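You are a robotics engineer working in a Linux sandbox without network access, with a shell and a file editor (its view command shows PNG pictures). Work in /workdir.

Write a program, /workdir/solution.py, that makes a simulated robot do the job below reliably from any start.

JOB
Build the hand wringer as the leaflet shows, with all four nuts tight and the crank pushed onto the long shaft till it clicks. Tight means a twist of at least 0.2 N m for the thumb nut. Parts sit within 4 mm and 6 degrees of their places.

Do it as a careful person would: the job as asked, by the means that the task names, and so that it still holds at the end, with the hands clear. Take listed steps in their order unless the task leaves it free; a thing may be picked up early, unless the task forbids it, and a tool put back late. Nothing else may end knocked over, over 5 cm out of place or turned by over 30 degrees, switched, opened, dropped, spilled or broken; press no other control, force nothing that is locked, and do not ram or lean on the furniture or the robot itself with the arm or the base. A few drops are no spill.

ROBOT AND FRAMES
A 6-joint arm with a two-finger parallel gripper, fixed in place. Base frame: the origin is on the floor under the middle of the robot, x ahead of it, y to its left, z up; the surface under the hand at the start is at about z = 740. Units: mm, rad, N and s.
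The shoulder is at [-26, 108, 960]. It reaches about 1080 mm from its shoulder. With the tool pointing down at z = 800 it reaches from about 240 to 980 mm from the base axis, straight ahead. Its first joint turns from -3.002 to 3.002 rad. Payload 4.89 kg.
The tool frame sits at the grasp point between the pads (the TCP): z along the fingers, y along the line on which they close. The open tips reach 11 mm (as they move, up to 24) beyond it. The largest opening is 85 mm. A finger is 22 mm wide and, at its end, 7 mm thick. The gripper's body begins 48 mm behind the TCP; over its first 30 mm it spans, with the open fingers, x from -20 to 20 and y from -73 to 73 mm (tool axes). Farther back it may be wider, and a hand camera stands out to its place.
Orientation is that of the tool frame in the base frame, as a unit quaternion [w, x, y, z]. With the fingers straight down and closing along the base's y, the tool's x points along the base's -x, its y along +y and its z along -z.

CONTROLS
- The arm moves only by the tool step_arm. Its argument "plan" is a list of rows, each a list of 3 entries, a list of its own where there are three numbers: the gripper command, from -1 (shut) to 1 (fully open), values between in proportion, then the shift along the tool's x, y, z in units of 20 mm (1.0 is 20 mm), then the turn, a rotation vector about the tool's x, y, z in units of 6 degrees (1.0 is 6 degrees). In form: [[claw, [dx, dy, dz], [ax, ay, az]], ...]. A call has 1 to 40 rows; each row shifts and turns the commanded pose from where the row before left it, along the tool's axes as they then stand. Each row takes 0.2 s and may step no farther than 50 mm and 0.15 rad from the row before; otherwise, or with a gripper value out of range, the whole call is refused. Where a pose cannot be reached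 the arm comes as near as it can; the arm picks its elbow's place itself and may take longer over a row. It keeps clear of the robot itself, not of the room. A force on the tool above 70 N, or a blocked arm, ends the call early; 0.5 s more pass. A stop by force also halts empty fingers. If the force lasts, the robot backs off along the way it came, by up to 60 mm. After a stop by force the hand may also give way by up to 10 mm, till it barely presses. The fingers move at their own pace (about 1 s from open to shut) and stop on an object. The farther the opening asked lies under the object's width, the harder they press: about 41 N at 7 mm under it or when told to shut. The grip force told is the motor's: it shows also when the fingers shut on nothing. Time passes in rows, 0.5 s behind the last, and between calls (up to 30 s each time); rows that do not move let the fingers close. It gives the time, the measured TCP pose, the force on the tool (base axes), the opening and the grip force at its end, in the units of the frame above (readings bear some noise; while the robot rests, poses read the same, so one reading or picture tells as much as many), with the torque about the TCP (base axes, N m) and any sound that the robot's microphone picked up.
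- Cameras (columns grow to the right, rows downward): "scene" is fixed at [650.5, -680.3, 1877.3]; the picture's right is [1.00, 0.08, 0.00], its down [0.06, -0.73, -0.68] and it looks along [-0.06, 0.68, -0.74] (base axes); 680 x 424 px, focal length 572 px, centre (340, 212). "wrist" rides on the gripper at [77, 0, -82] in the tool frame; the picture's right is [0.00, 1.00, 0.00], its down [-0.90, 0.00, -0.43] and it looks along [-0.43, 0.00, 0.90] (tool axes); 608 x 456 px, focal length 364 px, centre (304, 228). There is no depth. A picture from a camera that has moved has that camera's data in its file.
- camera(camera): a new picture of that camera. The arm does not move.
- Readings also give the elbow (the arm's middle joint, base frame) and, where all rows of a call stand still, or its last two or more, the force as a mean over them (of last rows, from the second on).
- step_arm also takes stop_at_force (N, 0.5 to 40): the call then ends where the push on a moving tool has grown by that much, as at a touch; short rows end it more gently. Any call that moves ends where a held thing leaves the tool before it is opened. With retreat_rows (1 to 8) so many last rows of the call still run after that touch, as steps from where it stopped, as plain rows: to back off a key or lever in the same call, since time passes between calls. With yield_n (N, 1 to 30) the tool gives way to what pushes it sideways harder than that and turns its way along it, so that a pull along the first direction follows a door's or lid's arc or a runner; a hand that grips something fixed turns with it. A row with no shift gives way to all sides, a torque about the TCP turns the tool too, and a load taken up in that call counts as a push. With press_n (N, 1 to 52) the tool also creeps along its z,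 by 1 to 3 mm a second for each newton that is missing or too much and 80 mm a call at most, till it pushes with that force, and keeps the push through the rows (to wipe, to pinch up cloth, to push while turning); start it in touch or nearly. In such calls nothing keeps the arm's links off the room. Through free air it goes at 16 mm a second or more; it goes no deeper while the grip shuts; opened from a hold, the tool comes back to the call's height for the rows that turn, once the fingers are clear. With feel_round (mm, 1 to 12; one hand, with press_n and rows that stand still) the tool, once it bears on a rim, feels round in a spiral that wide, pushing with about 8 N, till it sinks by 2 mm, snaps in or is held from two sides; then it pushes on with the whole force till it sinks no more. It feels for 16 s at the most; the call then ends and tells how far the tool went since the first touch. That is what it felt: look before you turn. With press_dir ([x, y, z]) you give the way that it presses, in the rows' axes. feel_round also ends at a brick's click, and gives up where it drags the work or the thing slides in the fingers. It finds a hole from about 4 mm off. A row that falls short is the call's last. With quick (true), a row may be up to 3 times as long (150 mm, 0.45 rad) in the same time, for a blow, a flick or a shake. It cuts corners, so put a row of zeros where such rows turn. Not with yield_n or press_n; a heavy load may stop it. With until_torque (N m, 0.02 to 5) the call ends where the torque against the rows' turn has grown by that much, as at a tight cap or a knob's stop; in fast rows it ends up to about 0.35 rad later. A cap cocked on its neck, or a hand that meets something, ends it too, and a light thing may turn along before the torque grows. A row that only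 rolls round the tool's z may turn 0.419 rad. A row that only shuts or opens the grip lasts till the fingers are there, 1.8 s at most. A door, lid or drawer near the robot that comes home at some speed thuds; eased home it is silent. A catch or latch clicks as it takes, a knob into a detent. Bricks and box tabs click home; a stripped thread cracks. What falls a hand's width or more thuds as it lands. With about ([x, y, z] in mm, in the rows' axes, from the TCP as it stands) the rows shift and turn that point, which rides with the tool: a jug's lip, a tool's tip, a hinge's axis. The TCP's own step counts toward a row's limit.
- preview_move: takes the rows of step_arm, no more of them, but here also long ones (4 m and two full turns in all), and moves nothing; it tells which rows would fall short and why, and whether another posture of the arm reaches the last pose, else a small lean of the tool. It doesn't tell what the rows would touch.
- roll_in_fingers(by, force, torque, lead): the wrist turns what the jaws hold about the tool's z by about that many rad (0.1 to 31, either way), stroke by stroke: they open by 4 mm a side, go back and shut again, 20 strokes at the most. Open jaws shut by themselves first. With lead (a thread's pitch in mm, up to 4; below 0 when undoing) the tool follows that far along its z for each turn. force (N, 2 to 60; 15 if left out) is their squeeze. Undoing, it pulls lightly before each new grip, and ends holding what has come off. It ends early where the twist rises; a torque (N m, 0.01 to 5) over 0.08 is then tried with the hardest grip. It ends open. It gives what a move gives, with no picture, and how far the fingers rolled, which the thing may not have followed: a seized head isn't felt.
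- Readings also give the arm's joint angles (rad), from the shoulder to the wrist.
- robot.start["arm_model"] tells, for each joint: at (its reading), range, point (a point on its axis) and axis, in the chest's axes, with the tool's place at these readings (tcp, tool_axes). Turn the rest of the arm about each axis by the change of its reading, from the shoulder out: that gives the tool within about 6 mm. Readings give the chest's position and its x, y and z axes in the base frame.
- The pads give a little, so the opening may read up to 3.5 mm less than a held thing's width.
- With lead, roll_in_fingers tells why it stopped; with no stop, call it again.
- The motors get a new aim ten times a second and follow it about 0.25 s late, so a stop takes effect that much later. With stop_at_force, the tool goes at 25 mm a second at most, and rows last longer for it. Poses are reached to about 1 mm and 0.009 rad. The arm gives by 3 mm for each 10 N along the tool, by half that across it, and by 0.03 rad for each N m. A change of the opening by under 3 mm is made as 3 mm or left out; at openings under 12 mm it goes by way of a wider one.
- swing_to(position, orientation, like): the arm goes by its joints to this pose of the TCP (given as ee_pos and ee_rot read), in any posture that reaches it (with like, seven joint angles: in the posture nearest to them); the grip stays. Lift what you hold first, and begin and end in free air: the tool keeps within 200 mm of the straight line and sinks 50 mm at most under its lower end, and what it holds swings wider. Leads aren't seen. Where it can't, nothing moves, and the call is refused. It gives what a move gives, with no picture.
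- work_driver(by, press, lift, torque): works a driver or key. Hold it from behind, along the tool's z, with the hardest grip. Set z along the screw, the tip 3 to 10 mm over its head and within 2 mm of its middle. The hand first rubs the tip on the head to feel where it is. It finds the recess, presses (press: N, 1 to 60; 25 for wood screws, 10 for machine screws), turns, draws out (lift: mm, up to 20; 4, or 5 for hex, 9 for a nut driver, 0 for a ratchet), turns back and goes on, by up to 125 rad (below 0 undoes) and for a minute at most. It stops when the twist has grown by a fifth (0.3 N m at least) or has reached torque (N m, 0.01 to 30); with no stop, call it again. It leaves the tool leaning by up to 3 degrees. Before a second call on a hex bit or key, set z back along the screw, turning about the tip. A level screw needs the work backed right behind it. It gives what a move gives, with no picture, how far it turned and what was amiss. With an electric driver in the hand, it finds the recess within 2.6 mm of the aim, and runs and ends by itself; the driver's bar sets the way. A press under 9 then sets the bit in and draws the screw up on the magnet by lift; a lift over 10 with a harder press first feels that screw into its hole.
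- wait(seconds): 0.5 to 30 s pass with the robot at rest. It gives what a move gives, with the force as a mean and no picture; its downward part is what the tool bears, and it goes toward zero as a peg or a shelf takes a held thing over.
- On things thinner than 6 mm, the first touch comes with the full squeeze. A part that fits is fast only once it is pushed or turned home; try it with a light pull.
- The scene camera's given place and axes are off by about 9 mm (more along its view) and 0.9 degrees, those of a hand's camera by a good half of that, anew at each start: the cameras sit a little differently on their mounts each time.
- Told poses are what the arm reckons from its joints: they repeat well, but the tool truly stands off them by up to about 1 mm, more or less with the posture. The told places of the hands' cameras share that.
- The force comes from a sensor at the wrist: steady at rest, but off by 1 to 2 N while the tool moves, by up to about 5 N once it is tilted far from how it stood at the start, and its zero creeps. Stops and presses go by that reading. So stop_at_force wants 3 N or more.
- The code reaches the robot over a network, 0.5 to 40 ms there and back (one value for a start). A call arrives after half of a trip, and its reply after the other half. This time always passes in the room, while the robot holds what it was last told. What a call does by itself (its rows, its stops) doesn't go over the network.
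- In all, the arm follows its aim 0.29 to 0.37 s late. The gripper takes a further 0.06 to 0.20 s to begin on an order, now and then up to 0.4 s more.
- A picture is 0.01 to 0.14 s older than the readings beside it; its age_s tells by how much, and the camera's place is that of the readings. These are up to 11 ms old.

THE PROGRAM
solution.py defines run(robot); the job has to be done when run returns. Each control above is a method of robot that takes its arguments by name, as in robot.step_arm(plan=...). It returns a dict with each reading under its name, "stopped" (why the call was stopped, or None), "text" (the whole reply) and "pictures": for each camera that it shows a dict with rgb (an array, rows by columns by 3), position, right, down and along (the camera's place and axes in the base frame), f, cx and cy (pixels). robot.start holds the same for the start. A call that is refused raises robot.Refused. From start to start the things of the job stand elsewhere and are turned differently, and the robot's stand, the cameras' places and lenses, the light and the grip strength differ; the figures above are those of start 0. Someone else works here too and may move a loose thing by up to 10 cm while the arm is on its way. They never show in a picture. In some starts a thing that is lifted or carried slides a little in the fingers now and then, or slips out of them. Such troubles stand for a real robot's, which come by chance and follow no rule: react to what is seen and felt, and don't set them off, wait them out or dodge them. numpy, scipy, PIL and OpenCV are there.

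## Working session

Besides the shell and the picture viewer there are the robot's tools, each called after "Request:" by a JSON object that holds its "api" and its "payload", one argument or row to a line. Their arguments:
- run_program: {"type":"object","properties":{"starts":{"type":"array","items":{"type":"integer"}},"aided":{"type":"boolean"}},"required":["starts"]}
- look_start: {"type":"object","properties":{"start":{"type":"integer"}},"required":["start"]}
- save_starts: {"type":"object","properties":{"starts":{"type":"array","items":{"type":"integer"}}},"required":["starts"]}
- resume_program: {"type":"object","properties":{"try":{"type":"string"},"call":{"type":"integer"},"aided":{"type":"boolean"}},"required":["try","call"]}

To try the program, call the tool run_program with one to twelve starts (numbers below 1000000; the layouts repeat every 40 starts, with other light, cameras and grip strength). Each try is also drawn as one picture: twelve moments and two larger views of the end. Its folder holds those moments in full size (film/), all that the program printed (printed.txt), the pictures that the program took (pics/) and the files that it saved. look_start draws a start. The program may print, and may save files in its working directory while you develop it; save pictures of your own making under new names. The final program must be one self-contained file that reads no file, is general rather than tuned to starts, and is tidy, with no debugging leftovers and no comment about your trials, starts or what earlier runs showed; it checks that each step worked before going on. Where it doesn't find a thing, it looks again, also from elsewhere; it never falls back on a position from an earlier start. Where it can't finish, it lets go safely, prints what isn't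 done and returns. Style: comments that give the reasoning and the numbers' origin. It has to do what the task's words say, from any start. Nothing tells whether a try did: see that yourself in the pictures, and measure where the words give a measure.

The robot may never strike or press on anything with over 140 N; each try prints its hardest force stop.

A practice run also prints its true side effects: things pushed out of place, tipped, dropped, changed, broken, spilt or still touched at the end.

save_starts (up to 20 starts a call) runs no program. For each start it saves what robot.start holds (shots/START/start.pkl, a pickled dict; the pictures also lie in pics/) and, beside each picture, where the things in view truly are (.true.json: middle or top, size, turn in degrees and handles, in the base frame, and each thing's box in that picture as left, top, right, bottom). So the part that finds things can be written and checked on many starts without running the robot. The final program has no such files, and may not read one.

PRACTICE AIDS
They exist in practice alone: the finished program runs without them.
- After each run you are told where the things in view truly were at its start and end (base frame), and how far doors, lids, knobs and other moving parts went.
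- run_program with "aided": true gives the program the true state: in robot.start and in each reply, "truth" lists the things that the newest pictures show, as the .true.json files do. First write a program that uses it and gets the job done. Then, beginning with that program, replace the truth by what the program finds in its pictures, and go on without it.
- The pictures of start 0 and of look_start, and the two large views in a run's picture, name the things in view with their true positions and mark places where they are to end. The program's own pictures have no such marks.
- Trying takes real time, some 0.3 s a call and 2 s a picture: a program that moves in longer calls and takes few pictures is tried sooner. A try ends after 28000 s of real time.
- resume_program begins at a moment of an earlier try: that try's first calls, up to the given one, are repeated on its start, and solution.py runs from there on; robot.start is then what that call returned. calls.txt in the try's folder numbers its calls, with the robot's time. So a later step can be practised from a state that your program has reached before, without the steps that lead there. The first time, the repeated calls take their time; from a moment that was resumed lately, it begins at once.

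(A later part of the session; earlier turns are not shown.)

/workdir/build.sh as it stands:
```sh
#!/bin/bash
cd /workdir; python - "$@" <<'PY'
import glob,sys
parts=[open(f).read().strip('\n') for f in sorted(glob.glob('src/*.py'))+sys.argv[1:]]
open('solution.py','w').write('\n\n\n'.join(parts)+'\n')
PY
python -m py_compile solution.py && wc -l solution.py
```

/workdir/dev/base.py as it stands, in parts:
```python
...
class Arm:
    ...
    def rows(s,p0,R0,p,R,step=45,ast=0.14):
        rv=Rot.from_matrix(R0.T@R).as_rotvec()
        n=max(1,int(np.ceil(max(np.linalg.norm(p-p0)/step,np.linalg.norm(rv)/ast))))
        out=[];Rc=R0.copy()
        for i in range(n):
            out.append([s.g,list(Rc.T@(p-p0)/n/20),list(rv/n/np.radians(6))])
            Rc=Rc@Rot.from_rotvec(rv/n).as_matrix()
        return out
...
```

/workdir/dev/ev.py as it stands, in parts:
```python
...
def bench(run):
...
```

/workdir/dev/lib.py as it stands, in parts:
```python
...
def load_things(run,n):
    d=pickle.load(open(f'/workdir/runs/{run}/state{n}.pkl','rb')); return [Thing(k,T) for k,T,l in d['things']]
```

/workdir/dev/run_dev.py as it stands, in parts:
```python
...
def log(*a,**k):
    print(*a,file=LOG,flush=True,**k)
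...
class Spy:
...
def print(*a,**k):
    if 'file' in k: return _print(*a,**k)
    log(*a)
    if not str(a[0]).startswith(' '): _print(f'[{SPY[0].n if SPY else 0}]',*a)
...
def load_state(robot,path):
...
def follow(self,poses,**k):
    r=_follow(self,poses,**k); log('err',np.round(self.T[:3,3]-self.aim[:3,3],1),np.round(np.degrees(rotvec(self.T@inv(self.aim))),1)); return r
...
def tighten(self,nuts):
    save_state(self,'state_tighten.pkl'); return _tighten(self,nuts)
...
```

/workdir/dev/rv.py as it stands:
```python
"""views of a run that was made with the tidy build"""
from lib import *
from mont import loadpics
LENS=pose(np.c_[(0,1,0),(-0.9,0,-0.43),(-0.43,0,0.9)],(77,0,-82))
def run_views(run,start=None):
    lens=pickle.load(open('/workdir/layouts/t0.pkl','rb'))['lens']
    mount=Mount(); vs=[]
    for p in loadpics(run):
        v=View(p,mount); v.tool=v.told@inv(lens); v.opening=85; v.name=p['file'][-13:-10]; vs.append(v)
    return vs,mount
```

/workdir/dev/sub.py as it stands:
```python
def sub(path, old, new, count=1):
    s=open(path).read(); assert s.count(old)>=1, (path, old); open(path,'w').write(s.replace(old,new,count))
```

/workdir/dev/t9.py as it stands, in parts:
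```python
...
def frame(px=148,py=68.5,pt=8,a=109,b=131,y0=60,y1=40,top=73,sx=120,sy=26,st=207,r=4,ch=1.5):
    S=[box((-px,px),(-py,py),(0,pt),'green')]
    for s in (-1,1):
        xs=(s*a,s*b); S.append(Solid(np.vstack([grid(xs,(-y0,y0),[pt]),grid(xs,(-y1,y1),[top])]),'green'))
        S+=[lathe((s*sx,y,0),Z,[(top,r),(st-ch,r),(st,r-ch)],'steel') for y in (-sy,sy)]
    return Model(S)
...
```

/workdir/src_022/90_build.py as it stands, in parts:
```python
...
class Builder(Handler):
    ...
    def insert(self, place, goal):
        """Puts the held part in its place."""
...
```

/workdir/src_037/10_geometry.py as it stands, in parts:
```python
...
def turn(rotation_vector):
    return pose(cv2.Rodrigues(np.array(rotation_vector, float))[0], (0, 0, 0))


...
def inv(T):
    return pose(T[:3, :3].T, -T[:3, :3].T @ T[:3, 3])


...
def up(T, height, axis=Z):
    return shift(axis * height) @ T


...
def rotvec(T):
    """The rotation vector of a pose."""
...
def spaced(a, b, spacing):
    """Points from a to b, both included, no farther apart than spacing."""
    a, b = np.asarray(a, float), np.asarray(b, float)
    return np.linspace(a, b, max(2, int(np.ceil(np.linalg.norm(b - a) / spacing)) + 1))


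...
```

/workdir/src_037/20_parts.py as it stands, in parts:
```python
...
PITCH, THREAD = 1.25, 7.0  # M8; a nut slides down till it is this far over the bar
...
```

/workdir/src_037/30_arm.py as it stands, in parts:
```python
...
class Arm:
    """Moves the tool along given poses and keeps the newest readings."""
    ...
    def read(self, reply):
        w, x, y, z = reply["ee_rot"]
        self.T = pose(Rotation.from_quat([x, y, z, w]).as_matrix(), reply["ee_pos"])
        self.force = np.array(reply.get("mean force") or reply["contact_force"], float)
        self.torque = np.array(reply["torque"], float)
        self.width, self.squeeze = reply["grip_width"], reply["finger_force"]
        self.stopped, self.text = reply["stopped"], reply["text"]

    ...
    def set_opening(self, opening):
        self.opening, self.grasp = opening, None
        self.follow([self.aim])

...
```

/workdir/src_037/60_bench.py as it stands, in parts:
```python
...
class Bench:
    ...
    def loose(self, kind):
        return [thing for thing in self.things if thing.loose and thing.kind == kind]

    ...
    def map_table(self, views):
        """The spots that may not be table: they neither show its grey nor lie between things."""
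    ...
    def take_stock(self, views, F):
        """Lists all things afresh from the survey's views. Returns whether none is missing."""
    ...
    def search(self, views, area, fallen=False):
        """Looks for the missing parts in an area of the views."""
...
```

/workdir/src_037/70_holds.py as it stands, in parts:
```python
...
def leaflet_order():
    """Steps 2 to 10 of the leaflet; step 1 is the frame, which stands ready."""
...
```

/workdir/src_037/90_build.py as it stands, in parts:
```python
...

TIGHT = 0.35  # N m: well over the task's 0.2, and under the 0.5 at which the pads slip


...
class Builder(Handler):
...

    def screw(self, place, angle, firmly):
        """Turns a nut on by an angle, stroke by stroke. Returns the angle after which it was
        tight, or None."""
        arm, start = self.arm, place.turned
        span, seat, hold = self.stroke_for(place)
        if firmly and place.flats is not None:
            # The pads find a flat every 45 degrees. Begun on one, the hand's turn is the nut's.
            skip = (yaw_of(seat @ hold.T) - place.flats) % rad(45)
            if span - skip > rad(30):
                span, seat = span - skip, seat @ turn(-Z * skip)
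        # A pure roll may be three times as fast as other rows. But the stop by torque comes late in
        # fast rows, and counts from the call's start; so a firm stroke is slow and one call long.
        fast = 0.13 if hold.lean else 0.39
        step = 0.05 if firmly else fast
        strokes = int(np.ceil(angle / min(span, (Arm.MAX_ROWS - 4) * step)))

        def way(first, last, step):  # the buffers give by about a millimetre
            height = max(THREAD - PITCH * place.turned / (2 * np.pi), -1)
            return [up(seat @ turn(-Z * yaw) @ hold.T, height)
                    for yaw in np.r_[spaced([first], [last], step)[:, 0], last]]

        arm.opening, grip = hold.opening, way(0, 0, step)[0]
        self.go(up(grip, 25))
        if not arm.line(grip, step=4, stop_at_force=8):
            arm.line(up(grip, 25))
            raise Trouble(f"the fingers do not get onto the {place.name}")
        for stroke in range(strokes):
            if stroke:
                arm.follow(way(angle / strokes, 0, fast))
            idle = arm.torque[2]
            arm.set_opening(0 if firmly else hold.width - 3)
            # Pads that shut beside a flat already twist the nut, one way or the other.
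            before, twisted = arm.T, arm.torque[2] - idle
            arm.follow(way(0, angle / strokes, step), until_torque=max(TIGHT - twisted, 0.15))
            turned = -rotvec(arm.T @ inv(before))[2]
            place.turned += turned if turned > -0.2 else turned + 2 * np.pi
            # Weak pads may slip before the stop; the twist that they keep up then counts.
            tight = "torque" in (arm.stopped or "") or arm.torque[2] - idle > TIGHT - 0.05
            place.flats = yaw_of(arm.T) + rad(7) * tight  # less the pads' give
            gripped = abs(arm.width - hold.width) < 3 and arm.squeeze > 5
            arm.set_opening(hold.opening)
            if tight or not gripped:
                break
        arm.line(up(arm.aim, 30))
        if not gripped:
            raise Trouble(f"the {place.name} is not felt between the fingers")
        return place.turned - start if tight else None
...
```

View /workdir/view/x.png

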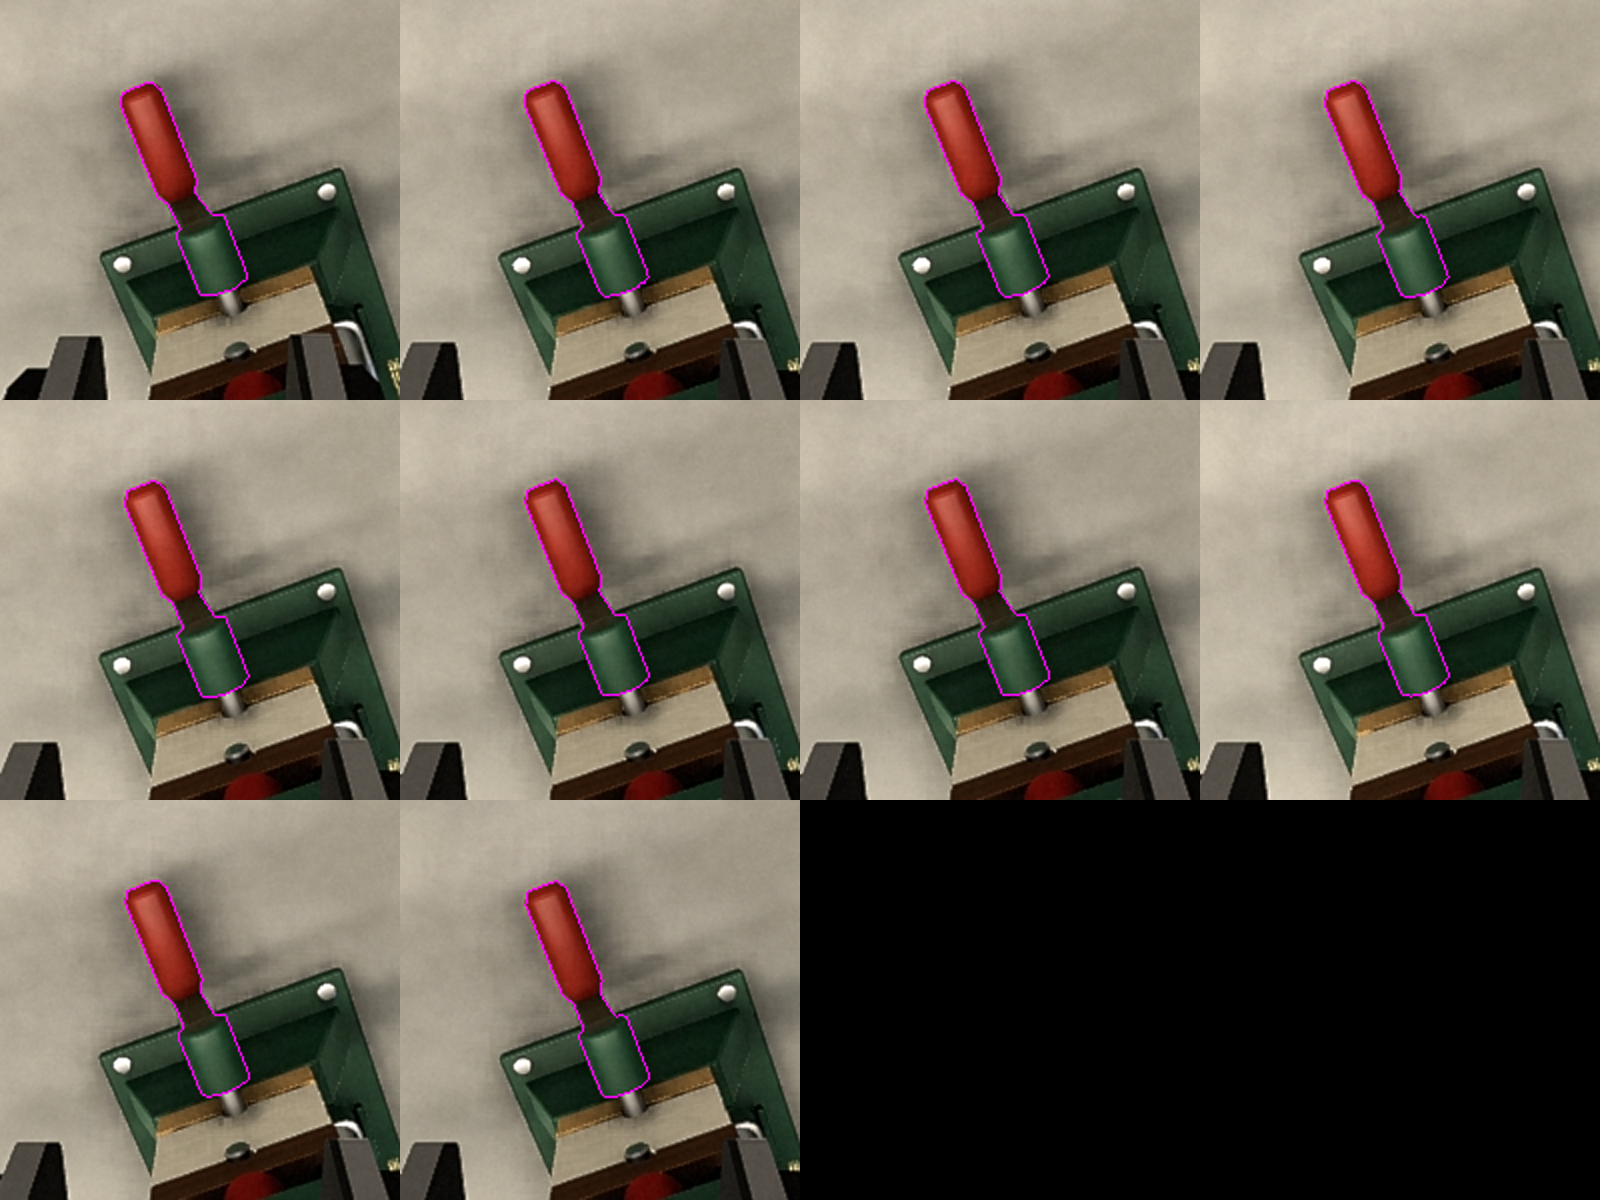

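```bash
cd /workdir/dev && export OMP_NUM_THREADS=1 OPENBLAS_NUM_THREADS=1 && cat > mkstate.py <<'E'
"""a state for resuming a tidy run: survey from its pictures, the first N places filled"""
from ev import *
run,n=sys.argv[1],int(sys.argv[2])
b,vs,F,d,mis=bench(run); b.take_stock(vs,F); off=b.map_table(vs); F=b.frame.T
idx=[]
for i,p in enumerate(leaflet_order()):
    if i<n:
        t=b.loose(p.kind)[0]; t.T=F@p.T; t.loose=False; idx.append(b.things.index(t))
    else: idx.append(None)
pickle.dump(dict(n=0,things=[(t.kind,t.T,t.loose) for t in b.things],error=vs[0].mount.error,table=b.table,off=off.data,lens=d['lens'],K=d['K'],aim=None,opening=36,
   turned=[2*np.pi*(THREAD/PITCH-0.25)*(p.kind=='nut') for p in leaflet_order()],places=idx),open(f'/workdir/runs/{run}/state{n}.pkl','wb'))
E
python mkstate.py 038_start160 16; python mkstate.py 038_start164 17; cd ..; python - <<'E'
import re
L=[l.split() for l in open('/workdir/runs/038_start160/calls.txt')]
t=[float(l[1]) for l in L]
last=[i for i,l in enumerate(L) if l[3]=='camera']
print([L[i][0] for i in last[-12:]])
i0=last[-6]
print(' '.join(f'{L[i][0]}:{t[i]-t[i-1]:.1f}' for i in range(470,900)))
E
```

```text
['462', '464', '466', '473', '480', '487', '494', '501', '509', '926', '933', '945']
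471:2.4 472:6.4 473:0.0 474:2.1 475:2.5 476:1.2 477:1.0 478:1.6 479:7.8 480:0.0 481:1.9 482:4.2 483:1.8 484:1.1 485:2.4 486:6.5 487:0.0 488:2.0 489:2.9 490:1.0 491:0.9 492:1.6 493:5.1 494:0.0 495:1.9 496:4.0 497:1.4 498:1.2 499:2.4 500:7.2 501:0.0 502:2.0 503:1.6 504:2.6 505:2.2 506:1.2 507:1.0 508:1.6 509:0.0 510:6.1 511:2.4 512:1.8 513:3.6 514:1.0 515:3.6 516:1.7 517:3.6 518:1.2 519:3.6 520:1.8 521:3.6 522:1.2 523:3.6 524:2.0 525:3.6 526:1.2 527:3.6 528:1.4 529:3.5 530:1.2 531:3.6 532:1.4 533:3.6 534:1.2 535:3.6 536:1.4 537:3.6 538:1.2 539:1.4 540:8.7 541:3.2 542:2.4 543:1.2 544:8.0 545:1.4 546:1.4 547:6.3 548:2.4 549:1.2 550:8.0 551:1.4 552:1.4 553:6.3 554:2.4 555:1.2 556:8.1 557:1.6 558:1.4 559:6.3 560:2.4 561:1.4 562:8.8 563:1.6 564:1.4 565:6.1 566:2.4 567:1.2 568:8.0 569:1.4 570:1.4 571:6.3 572:2.4 573:1.2 574:8.0 575:1.4 576:1.4 577:6.3 578:2.4 579:1.2 580:8.0 581:1.6 582:1.4 583:6.3 584:2.4 585:1.1 586:8.0 587:1.7 588:1.3 589:6.2 590:2.3 591:1.2 592:6.8 593:1.3 594:1.4 595:4.3 596:2.4 597:1.2 598:7.9 599:1.7 600:1.3 601:6.4 602:2.3 603:1.4 604:8.0 605:1.6 606:1.4 607:6.3 608:2.4 609:1.2 610:6.4 611:1.2 612:1.4 613:5.1 614:2.4 615:1.2 616:8.0 617:1.0 618:1.4 619:6.5 620:2.4 621:1.2 622:2.4 623:1.0 624:1.4 625:3.7 626:2.4 627:1.3 628:4.4 629:1.2 630:1.4 631:4.5 632:2.4 633:1.4 634:1.7 635:1.2 636:1.4 637:3.9 638:2.3 639:1.2 640:10.0 641:1.2 642:1.4 643:6.3 644:2.4 645:1.2 646:3.5 647:1.2 648:1.4 649:4.5 650:2.4 651:1.4 652:8.0 653:1.2 654:1.4 655:5.5 656:2.4 657:1.4 658:1.6 659:1.3 660:1.3 661:3.8 662:2.3 663:1.4 664:9.6 665:1.2 666:1.4 667:6.3 668:2.4 669:1.4 670:11.2 671:1.0 672:1.4 673:6.9 674:2.4 675:1.2 676:2.6 677:1.0 678:1.4 679:3.7 680:2.4 681:1.2 682:8.0 683:1.1 684:1.4 685:7.6 686:2.4 687:1.2 688:1.4 689:1.2 690:1.4 691:4.5 692:2.4 693:1.1 694:8.0 695:1.0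 696:1.4 697:5.5 698:2.4 699:1.2 700:1.7 701:1.2 702:1.4 703:4.6 704:2.3 705:1.4 706:9.6 707:1.2 708:1.4 709:5.3 710:2.4 711:1.2 712:1.5 713:1.3 714:1.4 715:4.5 716:2.4 717:1.4 718:7.9 719:1.2 720:1.4 721:5.7 722:2.4 723:1.4 724:1.6 725:1.2 726:1.4 727:3.7 728:2.4 729:1.4 730:1.1 731:1.2 732:1.4 733:4.1 734:2.4 735:1.2 736:8.0 737:1.2 738:1.4 739:6.7 740:2.4 741:1.2 742:4.3 743:1.2 744:1.4 745:4.3 746:2.4 747:1.2 748:8.4 749:1.0 750:1.4 751:7.1 752:2.4 753:1.6 754:8.0 755:1.0 756:1.3 757:5.4 758:2.3 759:1.2 760:8.0 761:1.2 762:1.4 763:7.2 764:2.3 765:1.2 766:1.7 767:1.0 768:1.4 769:3.9 770:2.4 771:1.1 772:8.0 773:1.2 774:1.4 775:6.1 776:2.4 777:1.4 778:1.1 779:1.0 780:1.4 781:3.7 782:2.4 783:1.2 784:1.4 785:1.1 786:1.4 787:4.5 788:2.4 789:1.2 790:8.1 791:1.2 792:1.4 793:6.5 794:2.4 795:1.2 796:1.1 797:1.2 798:1.4 799:4.5 800:2.4 801:1.2 802:1.6 803:1.2 804:1.4 805:3.7 806:2.4 807:1.2 808:8.4 809:0.9 810:1.4 811:5.8 812:2.4 813:1.2 814:1.3 815:1.2 816:1.4 817:4.1 818:2.4 819:1.2 820:10.0 821:1.0 822:1.4 823:7.5 824:2.4 825:1.2 826:1.5 827:1.1 828:1.4 829:3.7 830:2.4 831:1.3 832:1.5 833:1.2 834:1.4 835:4.6 836:2.3 837:1.2 838:9.2 839:1.2 840:1.4 841:6.7 842:2.4 843:1.4 844:1.6 845:1.2 846:1.4 847:4.5 848:2.4 849:1.4 850:1.6 851:1.2 852:1.4 853:3.7 854:2.4 855:1.2 856:1.6 857:1.2 858:1.4 859:4.6 860:2.4 861:1.1 862:9.6 863:1.2 864:1.4 865:6.7 866:2.4 867:1.4 868:8.0 869:1.2 870:1.4 871:6.3 872:2.4 873:1.4 874:1.6 875:1.0 876:1.4 877:3.7 878:2.4 879:1.1 880:8.0 881:1.2 882:1.4 883:4.7 884:2.4 885:1.4 886:1.1 887:1.1 888:1.4 889:4.1 890:2.4 891:1.1 892:8.0 893:1.0 894:1.4 895:6.3 896:2.4 897:1.4 898:1.6 899:1.2 900:1.4
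```

```bash
cd /workdir && cat > dev/res1.py <<'E'
_screw=Builder.screw
def screw(self,place,angle,firmly):
    r=_screw(self,place,angle,firmly); log('   screw',place.name,r and round(np.degrees(r)),round(place.turned/2/np.pi,2)); return r
Builder.screw=screw
def resume(robot,path):
    b=load_state(Spy(robot),path); b.arm.aim=b.arm.T; b.arm.opening=b.arm.width; b.arm.doubt=np.diag(Arm.NOISE**2); return b
def run(robot):
    b=resume(robot,'/workdir/runs/038_start160/state16.pkl')
    b.tighten([p for p in b.places if p.kind=='nut']); print('tight',b.tight)
E
./build.sh dev/run_dev.py dev/res1.py
```

```text
2676 solution.py
```

Request:
{"api": "resume_program", "payload": {
  "try": "038_start160",
  "call": 540
}}

```text
start 160: the program crashed; ended at 1343 s after 0 calls; force stops 0; side effects: none; picture: runs/039_start160/film.png
truly, at the start (base frame, mm): lower bearing block middle [642.0, 274.0, 749.0], turned -137.0 degrees; middle bearing block middle [370.0, 366.0, 762.0], turned -163.0 degrees; upper bearing block middle [515.0, 295.0, 754.0], turned -171.0 degrees; rubber buffer middle [797.0, 218.0, 750.0], turned 57.0 degrees; lower bearing block middle [446.0, 399.0, 749.0], turned 110.0 degrees; middle bearing block middle [836.0, 500.0, 762.0], turned 85.0 degrees; upper bearing block middle [976.0, 173.0, 754.0], turned 155.0 degrees; rubber buffer middle [693.0, 52.0, 750.0], turned -89.0 degrees; drive roller middle [376.0, 558.0, 768.0], turned -42.0 degrees; pressure roller middle [325.0, 622.0, 768.0], turned -42.0 degrees; top bar middle [465.0, 525.0, 746.0], turned 45.0 degrees; drip pan middle [910.0, 285.0, 753.0], turned 43.0 degrees; thumb nut middle [778.0, 153.0, 748.0], turned -9.0 degrees; thumb nut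 middle [659.0, 174.0, 748.0], turned -141.0 degrees; thumb nut middle [592.0, 150.0, 748.0], turned -155.0 degrees; thumb nut middle [877.0, -88.0, 748.0], turned -89.0 degrees
truly, at the end (base frame, mm): lower bearing block middle [746.0, 293.0, 824.0], turned -45.0 degrees; middle bearing block middle [577.0, 464.0, 855.0], turned 135.0 degrees; upper bearing block middle [577.0, 463.0, 892.0], turned 135.0 degrees; rubber buffer middle [746.0, 293.0, 905.0], turned 113.0 degrees; lower bearing block middle [576.0, 463.0, 824.0], turned 135.0 degrees; middle bearing block middle [746.0, 293.0, 855.0], turned 135.0 degrees; upper bearing block middle [746.0, 293.0, 892.0], turned -45.0 degrees; drive roller middle [672.0, 368.0, 832.0], turned 45.0 degrees; pressure roller middle [663.0, 378.0, 876.0], turned -135.0 degrees; top bar middle [661.0, 378.0, 921.0], turned -45.0 degrees; drip pan middle [661.0, 378.0, 761.0], turned -45.0 degrees; thumb nut middle [558.0, 445.0, 936.0], turned -102.0 degrees; thumb nut middle [764.0, 312.0, 935.0], turned 153.0 degrees; thumb nut middle [595.0, 482.0, 936.0], turned 128.0 degrees; thumb nut middle [728.0, 275.0, 935.0], turned -162.0 degrees; wringer crank middle [837.0, 53.0, 751.0], turned -62.0 degrees
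Traceback (most recent call last):
  File "solution.py", line 2676, in run
    b.tighten([p for p in b.places if p.kind=='nut']); print('tight',b.tight)
    ~~~~~~~~~^^^^^^^^^^^^^^^^^^^^^^^^^^^^^^^^^^^^^^^^
  File "solution.py", line 2616, in tighten
    save_state(self,'state_tighten.pkl'); return _tighten(self,nuts)
                                                 ~~~~~~~~^^^^^^^^^^^
  File "solution.py", line 2432, in tighten
    angles = [self.persist(self.screw, place, 1.75, True) for place in nuts]
              ~~~~~~~~~~~~^^^^^^^^^^^^^^^^^^^^^^^^^^^^^^^
  File "solution.py", line 2490, in persist
    return step(*arguments)
  File "solution.py", line 2670, in screw
    r=_screw(self,place,angle,firmly); log('   screw',place.name,r and round(np.degrees(r)),round(place.turned/2/np.pi,2)); return r
  File "solution.py", line 2643, in screw
    r=_screw(self,place,angle,firmly); log('   screw',place.name,r and round(np.degrees(r)),round(place.turned/2/np.pi,2)); return r
  File "solution.py", line 2643, in screw
    r=_screw(self,place,angle,firmly); log('   screw',place.name,r and round(np.degrees(r)),round(place.turned/2/np.pi,2)); return r
  File "solution.py", line 2643, in screw
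    r=_screw(self,place,angle,firmly); log('   screw',place.name,r and round(np.degrees(r)),round(place.turned/2/np.pi,2)); return r
RecursionError: maximum recursion depth exceeded
```

```bash
cd /workdir && cat > dev/res1.py <<'E'
def resume(robot,path):
    b=load_state(Spy(robot),path); b.arm.aim=b.arm.T; b.arm.opening=b.arm.width; b.arm.doubt=np.diag(Arm.NOISE**2); return b
def run(robot):
    b=resume(robot,'/workdir/runs/038_start160/state16.pkl')
    b.tighten([p for p in b.places if p.kind=='nut']); print('tight',b.tight)
E
./build.sh dev/run_dev.py dev/res1.py
```

```text
2672 solution.py
```

Request:
{"api": "resume_program", "payload": {
  "try": "038_start160",
  "call": 540
}}

```text
start 160: the program ran to its end; ended at 2396 s after 360 calls; force stops 0; side effects: none; picture: runs/040_start160/film.png
truly, at the start (base frame, mm): lower bearing block middle [642.0, 274.0, 749.0], turned -137.0 degrees; middle bearing block middle [370.0, 366.0, 762.0], turned -163.0 degrees; upper bearing block middle [515.0, 295.0, 754.0], turned -171.0 degrees; rubber buffer middle [797.0, 218.0, 750.0], turned 57.0 degrees; lower bearing block middle [446.0, 399.0, 749.0], turned 110.0 degrees; middle bearing block middle [836.0, 500.0, 762.0], turned 85.0 degrees; upper bearing block middle [976.0, 173.0, 754.0], turned 155.0 degrees; rubber buffer middle [693.0, 52.0, 750.0], turned -89.0 degrees; drive roller middle [376.0, 558.0, 768.0], turned -42.0 degrees; pressure roller middle [325.0, 622.0, 768.0], turned -42.0 degrees; top bar middle [465.0, 525.0, 746.0], turned 45.0 degrees; drip pan middle [910.0, 285.0, 753.0], turned 43.0 degrees; thumb nut middle [778.0, 153.0, 748.0], turned -9.0 degrees; thumb nut middle [659.0, 174.0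, 748.0], turned -141.0 degrees; thumb nut middle [592.0, 150.0, 748.0], turned -155.0 degrees; thumb nut middle [877.0, -88.0, 748.0], turned -89.0 degrees
truly, at the end (base frame, mm): lower bearing block middle [746.0, 293.0, 824.0], turned -45.0 degrees; middle bearing block middle [576.0, 464.0, 855.0], turned 135.0 degrees; upper bearing block middle [576.0, 463.0, 892.0], turned 135.0 degrees; rubber buffer middle [745.0, 294.0, 904.0], turned 113.0 degrees; lower bearing block middle [576.0, 463.0, 824.0], turned 135.0 degrees; middle bearing block middle [746.0, 294.0, 855.0], turned 135.0 degrees; upper bearing block middle [745.0, 294.0, 891.0], turned -45.0 degrees; drive roller middle [672.0, 368.0, 832.0], turned 45.0 degrees; pressure roller middle [662.0, 379.0, 876.0], turned -135.0 degrees; top bar middle [661.0, 379.0, 921.0], turned -45.0 degrees; drip pan middle [661.0, 378.0, 761.0], turned -45.0 degrees; thumb nut middle [558.0, 445.0, 935.0], turned -11.0 degrees; thumb nut middle [764.0, 312.0, 934.0], turned 136.0 degrees; thumb nut middle [595.0, 482.0, 935.0], turned -156.0 degrees; thumb nut middle [728.0, 275.0, 934.0], turned -131.0 degrees; wringer crank middle [837.0, 53.0, 751.0], turned -62.0 degrees
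[360] tight True
```

```bash
cd /workdir && cat > dev/screws.py <<'E'
import sys,re
L=open(f'/workdir/runs/{sys.argv[1]}/log.txt').read().split('\n')
for i,l in enumerate(L):
    if l.startswith('   screw'):
        ls=L[i-4:i]
        M=lambda s:re.search(r'M \[([^\]]*)\]',s).group(1).split()[2]
        F=lambda s:re.search(r'F \[([^\]]*)\]',s).group(1).split()
        W=lambda s:re.search(r' w (\S+) (\S+)',s).groups()
        u=re.search(r"until_torque': (?:np.float64\()?([\d.]+)",ls[1])
        print(l[9:].ljust(32),'idle',M(L[i-5]),'shut',M(ls[0]),W(ls[0]),'lim',u and u.group(1)[:4],'end',M(ls[1]),W(ls[1]),F(ls[1]),'STOP' if 'torque' in ls[1].split(' w ')[1] else '',ls[1].split('err')[-1])
E
python dev/screws.py 040_start160; sed -n 1,8p runs/040_start160/log.txt | cut -c1-400
```

```text
back left nut None 5.63          idle 0.05 shut 0.04 ('23.9', '32.7') lim 0.36 end 0.07 ('23.9', '32.8') ['-2.2', '-0.7', '2.3']   [-0.5 -0.6 -0.3] [-0.2  0.1  0.2]
front right nut None 5.63        idle 0.05 shut 0.03 ('23.9', '32.9') lim 0.37 end 0.07 ('23.9', '32.9') ['-3.9', '-2.6', '1.4']   [-0.9 -1.2 -0.6] [-0.1 -0.1  0.3]
back right nut None 5.63         idle 0.04 shut 0.02 ('23.9', '32.8') lim 0.37 end 0.06 ('23.9', '33.3') ['-2.1', '-2.9', '3.3']   [-0.7 -0.9 -0.1] [-0.1  0.2  0.2]
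front left nut None 5.63         idle 0.05 shut 0.02 ('23.9', '33.0') lim 0.38 end 0.04 ('23.9', '33.1') ['-0.8', '0.7', '1.9']   [-0.4 -0.2 -0.9] [0.1 0.2 0.4]
back left nut None 5.91          idle 0.02 shut 0.04 ('23.9', '32.7') lim 0.32 end 0.08 ('23.9', '32.6') ['-3.2', '0.7', '2.4']   [-0.6 -0.4 -0.7] [ 0.1 -0.1  0.4]
front right nut None 5.91        idle 0.05 shut 0.05 ('23.9', '32.8') lim 0.35 end 0.12 ('23.9', '32.9') ['-5.2', '-4.2', '1.7']   [-0.8 -1.2 -1.1] [-0.2  0.4  0.5]
back right nut None 5.9          idle 0.05 shut 0.05 ('23.9', '33.1') lim 0.35 end 0.09 ('23.9', '33.3') ['-6.5', '-4.', '2.3']   [-1.1 -1.  -0.3] [-0.1  0.2  0.6]
front left nut None 5.91         idle 0.02 shut 0.02 ('23.9', '32.5') lim 0.35 end 0.06 ('23.9', '32.8') ['-3.9', '-1.', '2.']   [-0.4 -0.3 -0.5] [0.  0.2 0.6]
back left nut None 6.18          idle 0.05 shut 0.05 ('23.9', '32.5') lim 0.35 end 0.28 ('25.6', '32.8') ['0.5', '0.2', '1.7']   [-0.4  0.4 -0.4] [-0.2  0.   0.8]
front right nut 59 6.07          idle 0.06 shut 0.05 ('23.9', '33.3') lim 0.36 end -0.14 ('23.9', '32.5') ['-1.', '0.', '2.'] STOP  [0. 0. 0.] [0. 0. 0.]
back right nut None 6.18         idle 0.05 shut 0.05 ('23.9', '32.7') lim 0.35 end 0.07 ('23.9', '33.2') ['-4.4', '-0.5', '2.4']   [-0.7 -0.6 -0.2] [ 0.  -0.   0.2]
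front left nut 61 6.07           idle 0.04 shut 0.03 ('23.9', '33.1') lim 0.36 end -0.1 ('23.9', '33.0') ['-0.4', '-0.2', '2.3'] STOP  [0. 0. 0.] [0. 0. 0.]
back left nut 31 6.27            idle 0.05 shut 0.05 ('25.6', '32.7') lim 0.35 end -0.15 ('23.9', '32.8') ['-0.2', '0.2', '1.8'] STOP  [0. 0. 0.] [0. 0. 0.]
front right nut None 6.35        idle 0.05 shut -0.01 ('24.8', '32.7') lim 0.41 end -0.02 ('24.4', '32.7') ['0.1', '0.3', '1.7']   [-0.3 -0.  -0.2] [-0.1 -0.1  0.1]
back right nut None 6.46         idle 0.04 shut 0.06 ('23.9', '32.2') lim 0.32 end -0.03 ('24.8', '33.2') ['0.6', '-0.2', '2.']   [-0.2  0.3 -0.3] [-0.  -0.   0.3]
front left nut None 6.35         idle 0.03 shut -0.04 ('24.8', '32.4') lim 0.42 end 0.18 ('23.9', '32.0') ['-3.2', '-0.6', '1.4']   [-0.4 -0.1 -0.2] [0.1 0.2 0.5]
back left nut 7 6.29             idle 0.05 shut 0.01 ('24.8', '32.9') lim 0.38 end -0.09 ('23.9', '32.5') ['-0.1', '0.', '1.6'] STOP  [0. 0. 0.] [0. 0. 0.]
front right nut None 6.62        idle 0.05 shut 0.01 ('24.4', '32.7') lim 0.38 end 0.09 ('25.6', '32.8') ['-0.5', '-0.2', '1.8']   [-0.1  0.2 -0.4] [ 0.  -0.1  0.3]
back right nut None 6.74         idle 0.04 shut -0.03 ('24.8', '33.0') lim 0.42 end -0.07 ('24.8', '32.8') ['-0.8', '-0.1', '2.4']   [-0.1  0.2 -0.3] [0.1 0.  0.2]
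front left nut 3 6.36            idle 0.06 shut -0.01 ('23.9', '32.9') lim 0.42 end -0.18 ('23.9', '32.3') ['-0.4', '0.3', '1.8'] STOP  [0. 0. 0.] [0. 0. 0.]
back left nut 99 6.56            idle 0.06 shut -0.05 ('24.8', '33.2') lim 0.45 end 0.46 ('24.4', '33.1') ['0.6', '0.4', '1.9']   [-0.6 -0.  -0.2] [ 0.2 -0.   1.1]
front right nut 17 6.67          idle 0.06 shut -0.03 ('25.6', '33.0') lim 0.43 end 0.02 ('23.9', '32.7') ['-0.8', '-0.5', '2.'] STOP  [0. 0. 0.] [0. 0. 0.]
back right nut 99 7.02           idle 0.07 shut -0.06 ('24.4', '32.6') lim 0.48 end 0.51 ('24.4', '33.0') ['-0.4', '0.4', '2.3']   [-0.5  0.3 -0.5] [-0.1  0.2  1. ]
front left nut 8 6.38            idle 0.05 shut -0.01 ('24.8', '32.8') lim 0.41 end -0.06 ('23.9', '33.2') ['-0.7', '0.', '2.1'] STOP  [0. 0. 0.] [0. 0. 0.]
back left nut 99 6.84            idle 0.06 shut -0.04 ('24.8', '33.1') lim 0.44 end 0.47 ('24.4', '32.8') ['0.4', '0.1', '2.']   [-0.4 -0.1 -0.1] [0.1 0.1 0.8]
front right nut 99 6.95          idle 0.05 shut -0.12 ('24.8', '33.2') lim 0.52 end 0.52 ('24.4', '32.5') ['-4.2', '0.', '2.1']   [-0.4  0.1 -0.9] [0.  0.2 0.9]
back right nut 7 7.03            idle 0.06 shut -0.06 ('24.8', '32.9') lim 0.47 end 0.07 ('24.4', '33.3') ['-2.', '-0.2', '1.7'] STOP  [0. 0. 0.] [0. 0. 0.]
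front left nut 99 6.66           idle 0.06 shut -0.05 ('24.8', '33.3') lim 0.45 end 0.44 ('24.4', '31.9') ['-0.2', '-0.2', '2.']   [-0.3 -0.1  0.1] [0.1 0.1 0.9]
back left nut 5 6.86             idle 0.05 shut -0.11 ('24.4', '32.6') lim 0.51 end 0.03 ('24.4', '32.9') ['-0.7', '-0.4', '2.3'] STOP  [0. 0. 0.] [0. 0. 0.]
front right nut None 7.22        idle 0.05 shut -0.15 ('24.4', '33.2') lim 0.55 end 0.3 ('24.8', '32.9') ['0.1', '-1.2', '1.4']   [-0.2  0.1 -0.5] [0.1 0.1 0.5]
back right nut 7 7.05            idle 0.05 shut -0.13 ('24.8', '32.7') lim 0.53 end 0.08 ('24.4', '32.3') ['-0.4', '-0.6', '1.6'] STOP  [0. 0. 0.] [0. 0. 0.]
front left nut 7 6.68            idle 0.05 shut -0.03 ('24.8', '32.9') lim 0.43 end -0.08 ('23.9', '32.7') ['-0.7', '-0.3', '1.9'] STOP  [0. 0. 0.] [0. 0. 0.]
back left nut 7 6.87             idle 0.05 shut -0.08 ('24.8', '33.0') lim 0.48 end -0.04 ('24.4', '32.3') ['-0.7', '-0.1', '2.1'] STOP  [0. 0. 0.] [0. 0. 0.]
front right nut None 7.5         idle 0.05 shut 0.24 ('24.8', '32.8') lim 0.15 end 0.18 ('25.6', '32.7') ['-1.8', '0.5', '1.6']   [-0.2  0.1 -0.2] [0.1 0.  0.3]
back right nut 99 7.33           idle 0.05 shut -0.12 ('24.4', '32.6') lim 0.52 end 0.47 ('24.4', '32.6') ['-0.3', '0.7', '1.8']   [-0.4  0.4 -0.3] [0.1 0.1 0.8]
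front left nut 99 6.95           idle 0.06 shut 0.04 ('24.8', '32.9') lim 0.37 end 0.41 ('23.9', '32.6') ['-2.9', '-0.3', '2.']   [-0.4  0.1 -0.5] [0.2 0.1 0.9]
back left nut 7 6.89             idle 0.06 shut -0.05 ('24.8', '32.8') lim 0.45 end -0.02 ('24.4', '32.8') ['-0.9', '0.', '1.8'] STOP  [0. 0. 0.] [0. 0. 0.]
front right nut None 7.78        idle 0.05 shut 0.11 ('25.6', '33.1') lim 0.29 end -0.02 ('26.0', '33.2') ['-0.4', '0.', '2.4']   [-0.1  0.4 -0.5] [ 0.2 -0.  -0.1]
back right nut 6 7.35            idle 0.05 shut -0.06 ('24.4', '33.1') lim 0.45 end -0.02 ('24.4', '33.4') ['-1.8', '-0.5', '2.4'] STOP  [0. 0. 0.] [0. 0. 0.]
front left nut 7 6.97            idle 0.05 shut -0.02 ('24.8', '32.8') lim 0.42 end -0.06 ('23.9', '32.7') ['-1.6', '-0.2', '2.'] STOP  [0. 0. 0.] [0. 0. 0.]
back left nut 99 7.17            idle 0.07 shut -0.01 ('24.8', '32.7') lim 0.43 end 0.52 ('24.4', '33.0') ['-3.5', '-1.7', '1.8']   [-0.5  0.2 -0.4] [-0.1 -0.1  1. ]
front right nut 20 7.84          idle 0.07 shut 0.02 ('26.0', '32.7') lim 0.39 end 0.07 ('24.4', '32.7') ['-1.3', '0.', '2.1'] STOP  [0. 0. 0.] [0. 0. 0.]
back right nut 99 7.62           idle 0.06 shut -0.02 ('24.8', '32.6') lim 0.43 end 0.41 ('24.4', '32.8') ['-3.8', '-0.4', '1.3']   [-0.3  0.1 -0.4] [-0.1  0.1  1.2]
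front left nut 8 6.99            idle 0.06 shut -0.01 ('24.8', '32.7') lim 0.42 end -0.04 ('24.4', '32.6') ['-0.8', '0.2', '2.5'] STOP  [0. 0. 0.] [0. 0. 0.]
back left nut 99 7.44            idle 0.06 shut -0.21 ('24.4', '32.9') lim 0.62 end 0.45 ('24.8', '32.9') ['-0.1', '0.6', '1.7']   [-0.3 -0.1 -0.2] [-0.1  0.1  1.2]
front right nut 99 8.11          idle 0.07 shut -0.13 ('24.8', '32.7') lim 0.55 end 0.42 ('24.4', '33.2') ['-3.2', '1.1', '1.7']   [-0.2  0.9  0. ] [0.1 0.1 1. ]
back right nut 7 7.64            idle 0.06 shut -0.06 ('24.8', '33.5') lim 0.47 end 0.03 ('24.4', '32.9') ['-1.', '-0.5', '2.'] STOP  [0. 0. 0.] [0. 0. 0.]
front left nut 99 7.27           idle 0.05 shut -0.03 ('24.8', '33.6') lim 0.43 end 0.4 ('24.4', '33.0') ['0.2', '-0.2', '2.1']   [-0.2  0.4 -0.2] [0.  0.2 1.1]
back left nut 3 7.45             idle 0.04 shut 0.03 ('24.4', '33.1') lim 0.36 end -0.15 ('23.9', '32.3') ['-0.3', '0.', '1.6'] STOP  [0. 0. 0.] [0. 0. 0.]
front right nut 99 8.39          idle 0.04 shut -0.04 ('24.4', '32.8') lim 0.43 end 0.4 ('24.8', '32.4') ['-0.7', '-0.6', '2.']   [-0.2  0.4 -0.5] [0.  0.1 0.8]
back right nut 99 7.91           idle 0.06 shut -0.05 ('24.8', '33.0') lim 0.45 end 0.52 ('24.4', '32.4') ['-0.3', '0.2', '2.1']   [-0.3  0.3 -0.3] [0.2 0.1 1.1]
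front left nut 6 7.29            idle 0.06 shut -0.04 ('24.8', '32.8') lim 0.44 end -0.04 ('24.4', '32.7') ['-0.1', '-0.2', '2.7'] STOP  [0. 0. 0.] [0. 0. 0.]
back left nut 8 7.47             idle 0.06 shut -0.07 ('24.8', '32.5') lim 0.48 end 0.04 ('24.4', '32.5') ['0.4', '-0.3', '2.'] STOP  [0. 0. 0.] [0. 0. 0.]
front right nut 3 8.39           idle 0.06 shut 0.04 ('23.9', '32.7') lim 0.37 end -0.02 ('24.4', '32.6') ['-0.3', '-0.1', '2.1'] STOP  [0. 0. 0.] [0. 0. 0.]
back right nut 99 8.19           idle 0.05 shut -0.07 ('24.8', '33.3') lim 0.47 end 0.45 ('24.4', '32.7') ['1.3', '-0.3', '1.6']   [-0.1  0.4 -0.1] [0.2 0.1 1.2]
front left nut 99 7.56           idle 0.05 shut -0.04 ('24.8', '32.8') lim 0.43 end 0.46 ('24.4', '33.2') ['0.8', '-0.7', '1.9']   [-0.5  0.2 -0.2] [-0.1  0.2  1.2]
back left nut 7 7.49             idle 0.05 shut -0.05 ('24.8', '32.6') lim 0.44 end -0.06 ('24.4', '32.6') ['-0.4', '-0.5', '2.'] STOP  [0. 0. 0.] [0. 0. 0.]
front right nut 7 8.41           idle 0.06 shut -0.03 ('24.8', '33.0') lim 0.43 end 0.01 ('24.4', '32.7') ['-0.2', '-0.2', '1.8'] STOP  [0. 0. 0.] [0. 0. 0.]
back right nut 99 8.47           idle 0.05 shut -0.06 ('24.4', '32.9') lim 0.45 end 0.42 ('24.4', '33.0') ['-0.2', '-0.2', '2.2']   [-0.3  0.2  0.2] [0.  0.2 0.9]
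front left nut 7 7.58            idle 0.05 shut -0.06 ('24.8', '32.7') lim 0.45 end -0.03 ('24.4', '32.7') ['-0.6', '-0.3', '2.7'] STOP  [0. 0. 0.] [0. 0. 0.]
STATE state_tighten.pkl after call 0
#1 t1346 step 12  [595.2 481.9 981. ] F [-0.3  0.2  1.8] M [-0.07 -0.04  0.05] w 36.4 0.1  err [ 0.1 -0.1 -0.2] [-0.1  0.2  0.1]
#2 t1349 step 9 {'stop_at_force': 8} [595.3 482.1 956. ] F [-0.1  0.4  2. ] M [-0.02  0.02  0.05] w 36.4 0.2  err [ 0.2  0.1 -0.2] [-0.1  0.1  0.1]
#3 t1350 step 1  [595.  482.2 956.2] F [-0.4  0.8  2.1] M [-0.03  0.06  0.04] w 23.9 32.7  err [-0.1  0.1 -0. ] [-0.  -0.3  0.1]
#4 t1358 step 37 {'until_torque': np.float64(0.36)} [594.6 481.4 956. ] F [-2.2 -0.7  2.3] M [-0.07  0.33  0.07] w 23.9 32.8  err [-0.5 -0.6 -0.3] [-0.2  0.1  0.2]
#5 t1359 step 1  [595.6 482.6 955.9] F [-0.6  0.2  1.6] M [-0.08  0.01  0.04] w 36.4 0.1  err [ 0.5  0.5 -0.3] [-0.2  0.1  0.2]
#6 t1360 step 4  [595.3 482.5 986. ] F [-0.3  0.4  1.6] M [-0.09 -0.03  0.01] w 36.4 0.0  err [ 0.1  0.4 -0.2] [-0.2  0.   0.2]
   screw back left nut None 5.63
```

```bash
cd /workdir && grep -h "until_torque" runs/0{22,23,26,28,35}_*/log.txt -H | awk '{for(i=1;i<=NF;i++) if($i=="w"){split($1,a,"/"); if($(i+2)>m[a[2]]) m[a[2]]=$(i+2)}} END{for(k in m) print m[k],k}' | sort -n | awk '{printf "%s ",$1}'; echo; python - <<'E'
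import sys; sys.path.insert(0,'dev')
from sub import sub
sub('src/90_build.py','''TIGHT = 0.35  # N m: well over the task's 0.2, and under the 0.5 at which the pads slip
''','''TIGHT = 0.3  # N m: well over the task's 0.2, and under the 0.4 at which the weakest pads slip
''')
sub('src/90_build.py','''        # A pure roll may be three times as fast as other rows. But the stop by torque comes late in
        # fast rows, and counts from the call's start; so a firm stroke is slow and one call long.
        fast = 0.13 if hold.lean else 0.39
        step = 0.05 if firmly else fast
        strokes = int(np.ceil(angle / min(span, (Arm.MAX_ROWS - 4) * step)))

        def way(first, last, step):  # the buffers give by about a millimetre
            height = max(THREAD - PITCH * place.turned / (2 * np.pi), -1)
            return [up(seat @ turn(-Z * yaw) @ hold.T, height)
                    for yaw in np.r_[spaced([first], [last], step)[:, 0], last]]

        arm.opening, grip = hold.opening, way(0, 0, step)[0]
''','''        fast = 0.13 if hold.lean else 0.39  # a pure roll may be three times as fast as other rows
        strokes = int(np.ceil(angle / span))

        def way(first, last, step):  # the buffers give by about a millimetre
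            height = max(THREAD - PITCH * place.turned / (2 * np.pi), -1)
            return [up(seat @ turn(-Z * yaw) @ hold.T, height)
                    for yaw in np.r_[spaced([first], [last], step)[:, 0], last]]

        arm.opening, grip = hold.opening, way(0, 0, fast)[0]
''')
sub('src/90_build.py','''            idle = arm.torque[2]
            arm.set_opening(0 if firmly else hold.width - 3)
            # Pads that shut beside a flat already twist the nut, one way or the other.
            before, twisted = arm.T, arm.torque[2] - idle
            arm.follow(way(0, angle / strokes, step), until_torque=max(TIGHT - twisted, 0.15))
            turned = -rotvec(arm.T @ inv(before))[2]
            place.turned += turned if turned > -0.2 else turned + 2 * np.pi
            # Weak pads may slip before the stop; the twist that they keep up then counts.
            tight = "torque" in (arm.stopped or "") or arm.torque[2] - idle > TIGHT - 0.05
            place.flats''','''            idle, before = arm.torque[2], arm.T
            arm.set_opening(0 if firmly else hold.width - 3)
            if firmly:
                tight = self.twist_home(way(0, angle / strokes, 0.05), idle)
            else:
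                tight = not arm.follow(way(0, angle / strokes, fast), until_torque=TIGHT)
            turned = -rotvec(arm.T @ inv(before))[2]
            place.turned += turned if turned > -0.2 else turned + 2 * np.pi
            place.flats''')
sub('src/90_build.py','''    def screw(self, place, angle, firmly):''','''    def twist_home(self, poses, idle):
        """Turns the hand through the poses till the twist is that of a tight nut; returns whether
        it is. The twist is read at rest: the stop by torque misses it where weak pads slip."""
        arm, count = self.arm, 1
        while poses:
            arm.follow(poses[:count])
            poses, lacking = poses[count:], TIGHT - (arm.torque[2] - idle)
            if lacking < 0:
                return True
            count = 1 + int(lacking / 0.13)
        return False

    def screw(self, place, angle, firmly):''')
E
cat > dev/res1.py <<'E'
def resume(robot,path):
    b=load_state(Spy(robot),path); b.arm.aim=b.arm.T; b.arm.opening=b.arm.width; b.arm.doubt=np.diag(Arm.NOISE**2); return b
def run(robot):
    b=resume(robot,'/workdir/runs/038_start160/state16.pkl')
    b.tighten([p for p in b.places if p.kind=='nut']); print('tight',b.tight)
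E
cat > dev/screws.py <<'E'
import sys,re
L=open(f'/workdir/runs/{sys.argv[1]}/log.txt').read().split('\n'); cur=[]
for l in L:
    if l.startswith('   screw'):
        if len(cur)<60: print(l[9:].ljust(27),' '.join(cur))
        cur=[]
    elif ' M [' in l:
        m=float(re.search(r'M \[([^\]]*)\]',l).group(1).split()[2]); w,f=map(float,re.search(r' w (\S+) (\S+)',l).groups())
        if f<5: idle=m
        else: cur.append(f'{100*(m-idle):.0f}'+('' if w<24.2 else "'" if w<25 else '"'))
E
./build.sh dev/run_dev.py dev/res1.py
```

```text
21.2 21.5 23.9 25.4 29.4 30.5 30.5 30.5 30.6 31.2 31.6 32.3 32.6 33.5 34.6 35.4 36.8 37.4 37.5 38.3 39.3 39.4 40.3 43.3 
2680 solution.py
```

Request:
{"api": "resume_program", "payload": {
  "try": "038_start160",
  "call": 540
}}

```text
start 160: the program ran to its end; ended at 1789 s after 297 calls; force stops 0; side effects: none; picture: runs/041_start160/film.png
truly, at the start (base frame, mm): lower bearing block middle [642.0, 274.0, 749.0], turned -137.0 degrees; middle bearing block middle [370.0, 366.0, 762.0], turned -163.0 degrees; upper bearing block middle [515.0, 295.0, 754.0], turned -171.0 degrees; rubber buffer middle [797.0, 218.0, 750.0], turned 57.0 degrees; lower bearing block middle [446.0, 399.0, 749.0], turned 110.0 degrees; middle bearing block middle [836.0, 500.0, 762.0], turned 85.0 degrees; upper bearing block middle [976.0, 173.0, 754.0], turned 155.0 degrees; rubber buffer middle [693.0, 52.0, 750.0], turned -89.0 degrees; drive roller middle [376.0, 558.0, 768.0], turned -42.0 degrees; pressure roller middle [325.0, 622.0, 768.0], turned -42.0 degrees; top bar middle [465.0, 525.0, 746.0], turned 45.0 degrees; drip pan middle [910.0, 285.0, 753.0], turned 43.0 degrees; thumb nut middle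 [778.0, 153.0, 748.0], turned -9.0 degrees; thumb nut middle [659.0, 174.0, 748.0], turned -141.0 degrees; thumb nut middle [592.0, 150.0, 748.0], turned -155.0 degrees; thumb nut middle [877.0, -88.0, 748.0], turned -89.0 degrees
truly, at the end (base frame, mm): lower bearing block middle [746.0, 293.0, 824.0], turned -45.0 degrees; middle bearing block middle [577.0, 464.0, 855.0], turned 135.0 degrees; upper bearing block middle [577.0, 463.0, 892.0], turned 135.0 degrees; rubber buffer middle [746.0, 293.0, 905.0], turned 113.0 degrees; lower bearing block middle [576.0, 463.0, 824.0], turned 135.0 degrees; middle bearing block middle [747.0, 294.0, 855.0], turned 135.0 degrees; upper bearing block middle [746.0, 293.0, 891.0], turned -45.0 degrees; drive roller middle [672.0, 368.0, 832.0], turned 45.0 degrees; pressure roller middle [663.0, 378.0, 876.0], turned -135.0 degrees; top bar middle [662.0, 379.0, 921.0], turned -45.0 degrees; drip pan middle [661.0, 378.0, 761.0], turned -45.0 degrees; thumb nut middle [558.0, 445.0, 935.0], turned -5.0 degrees; thumb nut middle [764.0, 312.0, 934.0], turned -177.0 degrees; thumb nut middle [595.0, 482.0, 935.0], turned -133.0 degrees; thumb nut middle [728.0, 275.0, 934.0], turned -100.0 degrees; wringer crank middle [837.0, 53.0, 751.0], turned -62.0 degrees
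[297] tight True
```

```bash
cd /workdir && python dev/screws.py 041_start160
```

```text
back left nut None 5.63     1 -1 2 1 2 3 0 2 1 4 2 2 2 2
front right nut None 5.63   -2 -1 1 3 1 4 1 1 2 1 1 1 1 2
back right nut None 5.63    -1 0 -1 -1 1 1 1 0 1 2 0 -1 2 -1
front left nut None 5.63    -1 -2 2 0 2 2 -2 2 2 2 2 1 2 2
back left nut None 5.91     -1 -1 -1 -1 3 2 2 3 1 5 3 2 3 3 2
front right nut None 5.91   1 1 2 5 4 7 6 6 7 7 8 7 7 9 7 7 9 8 5
back right nut None 5.91    1 1 1 2 3 2 2 3 3 3 3 5 3 3 2
front left nut None 5.91    0 -1 3 3 2 2 1 0 1 3 2 1 1 0
back left nut 65 6.09       0 0 3 6 6 6 9 9 14 18 18 18 18 26 34
front right nut 65 6.09     2 4 12 13 14 18 12 16 16 21 20 17 22 22 25 30
back right nut None 6.18    -1 -1 1 2 1 1 2 1 1 2 2 2 2 5
front left nut 63 6.08      1 0 2 2 3 5 9 13 22 24 27 28 31'
back left nut 8 6.11        -4' -6' 39
front right nut 34 6.18     -3' -3' 6 14 14 22 24 27 33
back right nut 28 6.26      1 1 16 18 20 18 24 27 33
front left nut 10 6.11      -13' -12' 38'
back left nut 8 6.13        -6' -7' 38'
front right nut 17 6.23     0' -2' 14 21 30
back right nut 14 6.3       -4' -4' 28 25 34
front left nut 10 6.14      -16' -17' 39'
```

```bash
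cd /workdir && for r in runs/0{10,22,23,26,28,35}_*; do [ -f $r/log.txt ] && awk -v r=$r '{for(i=1;i<=NF;i++) if($i=="w" && $(i+2)>m && $(i+2)<80) m=$(i+2)} /until_torque/{for(i=1;i<=NF;i++) if($i=="w" && $(i+2)>u) u=$(i+2)} END{print m,u,r}' $r/log.txt; done | sort -n | head -50 | column -c 200
```

```text
bash: column: command not found
```

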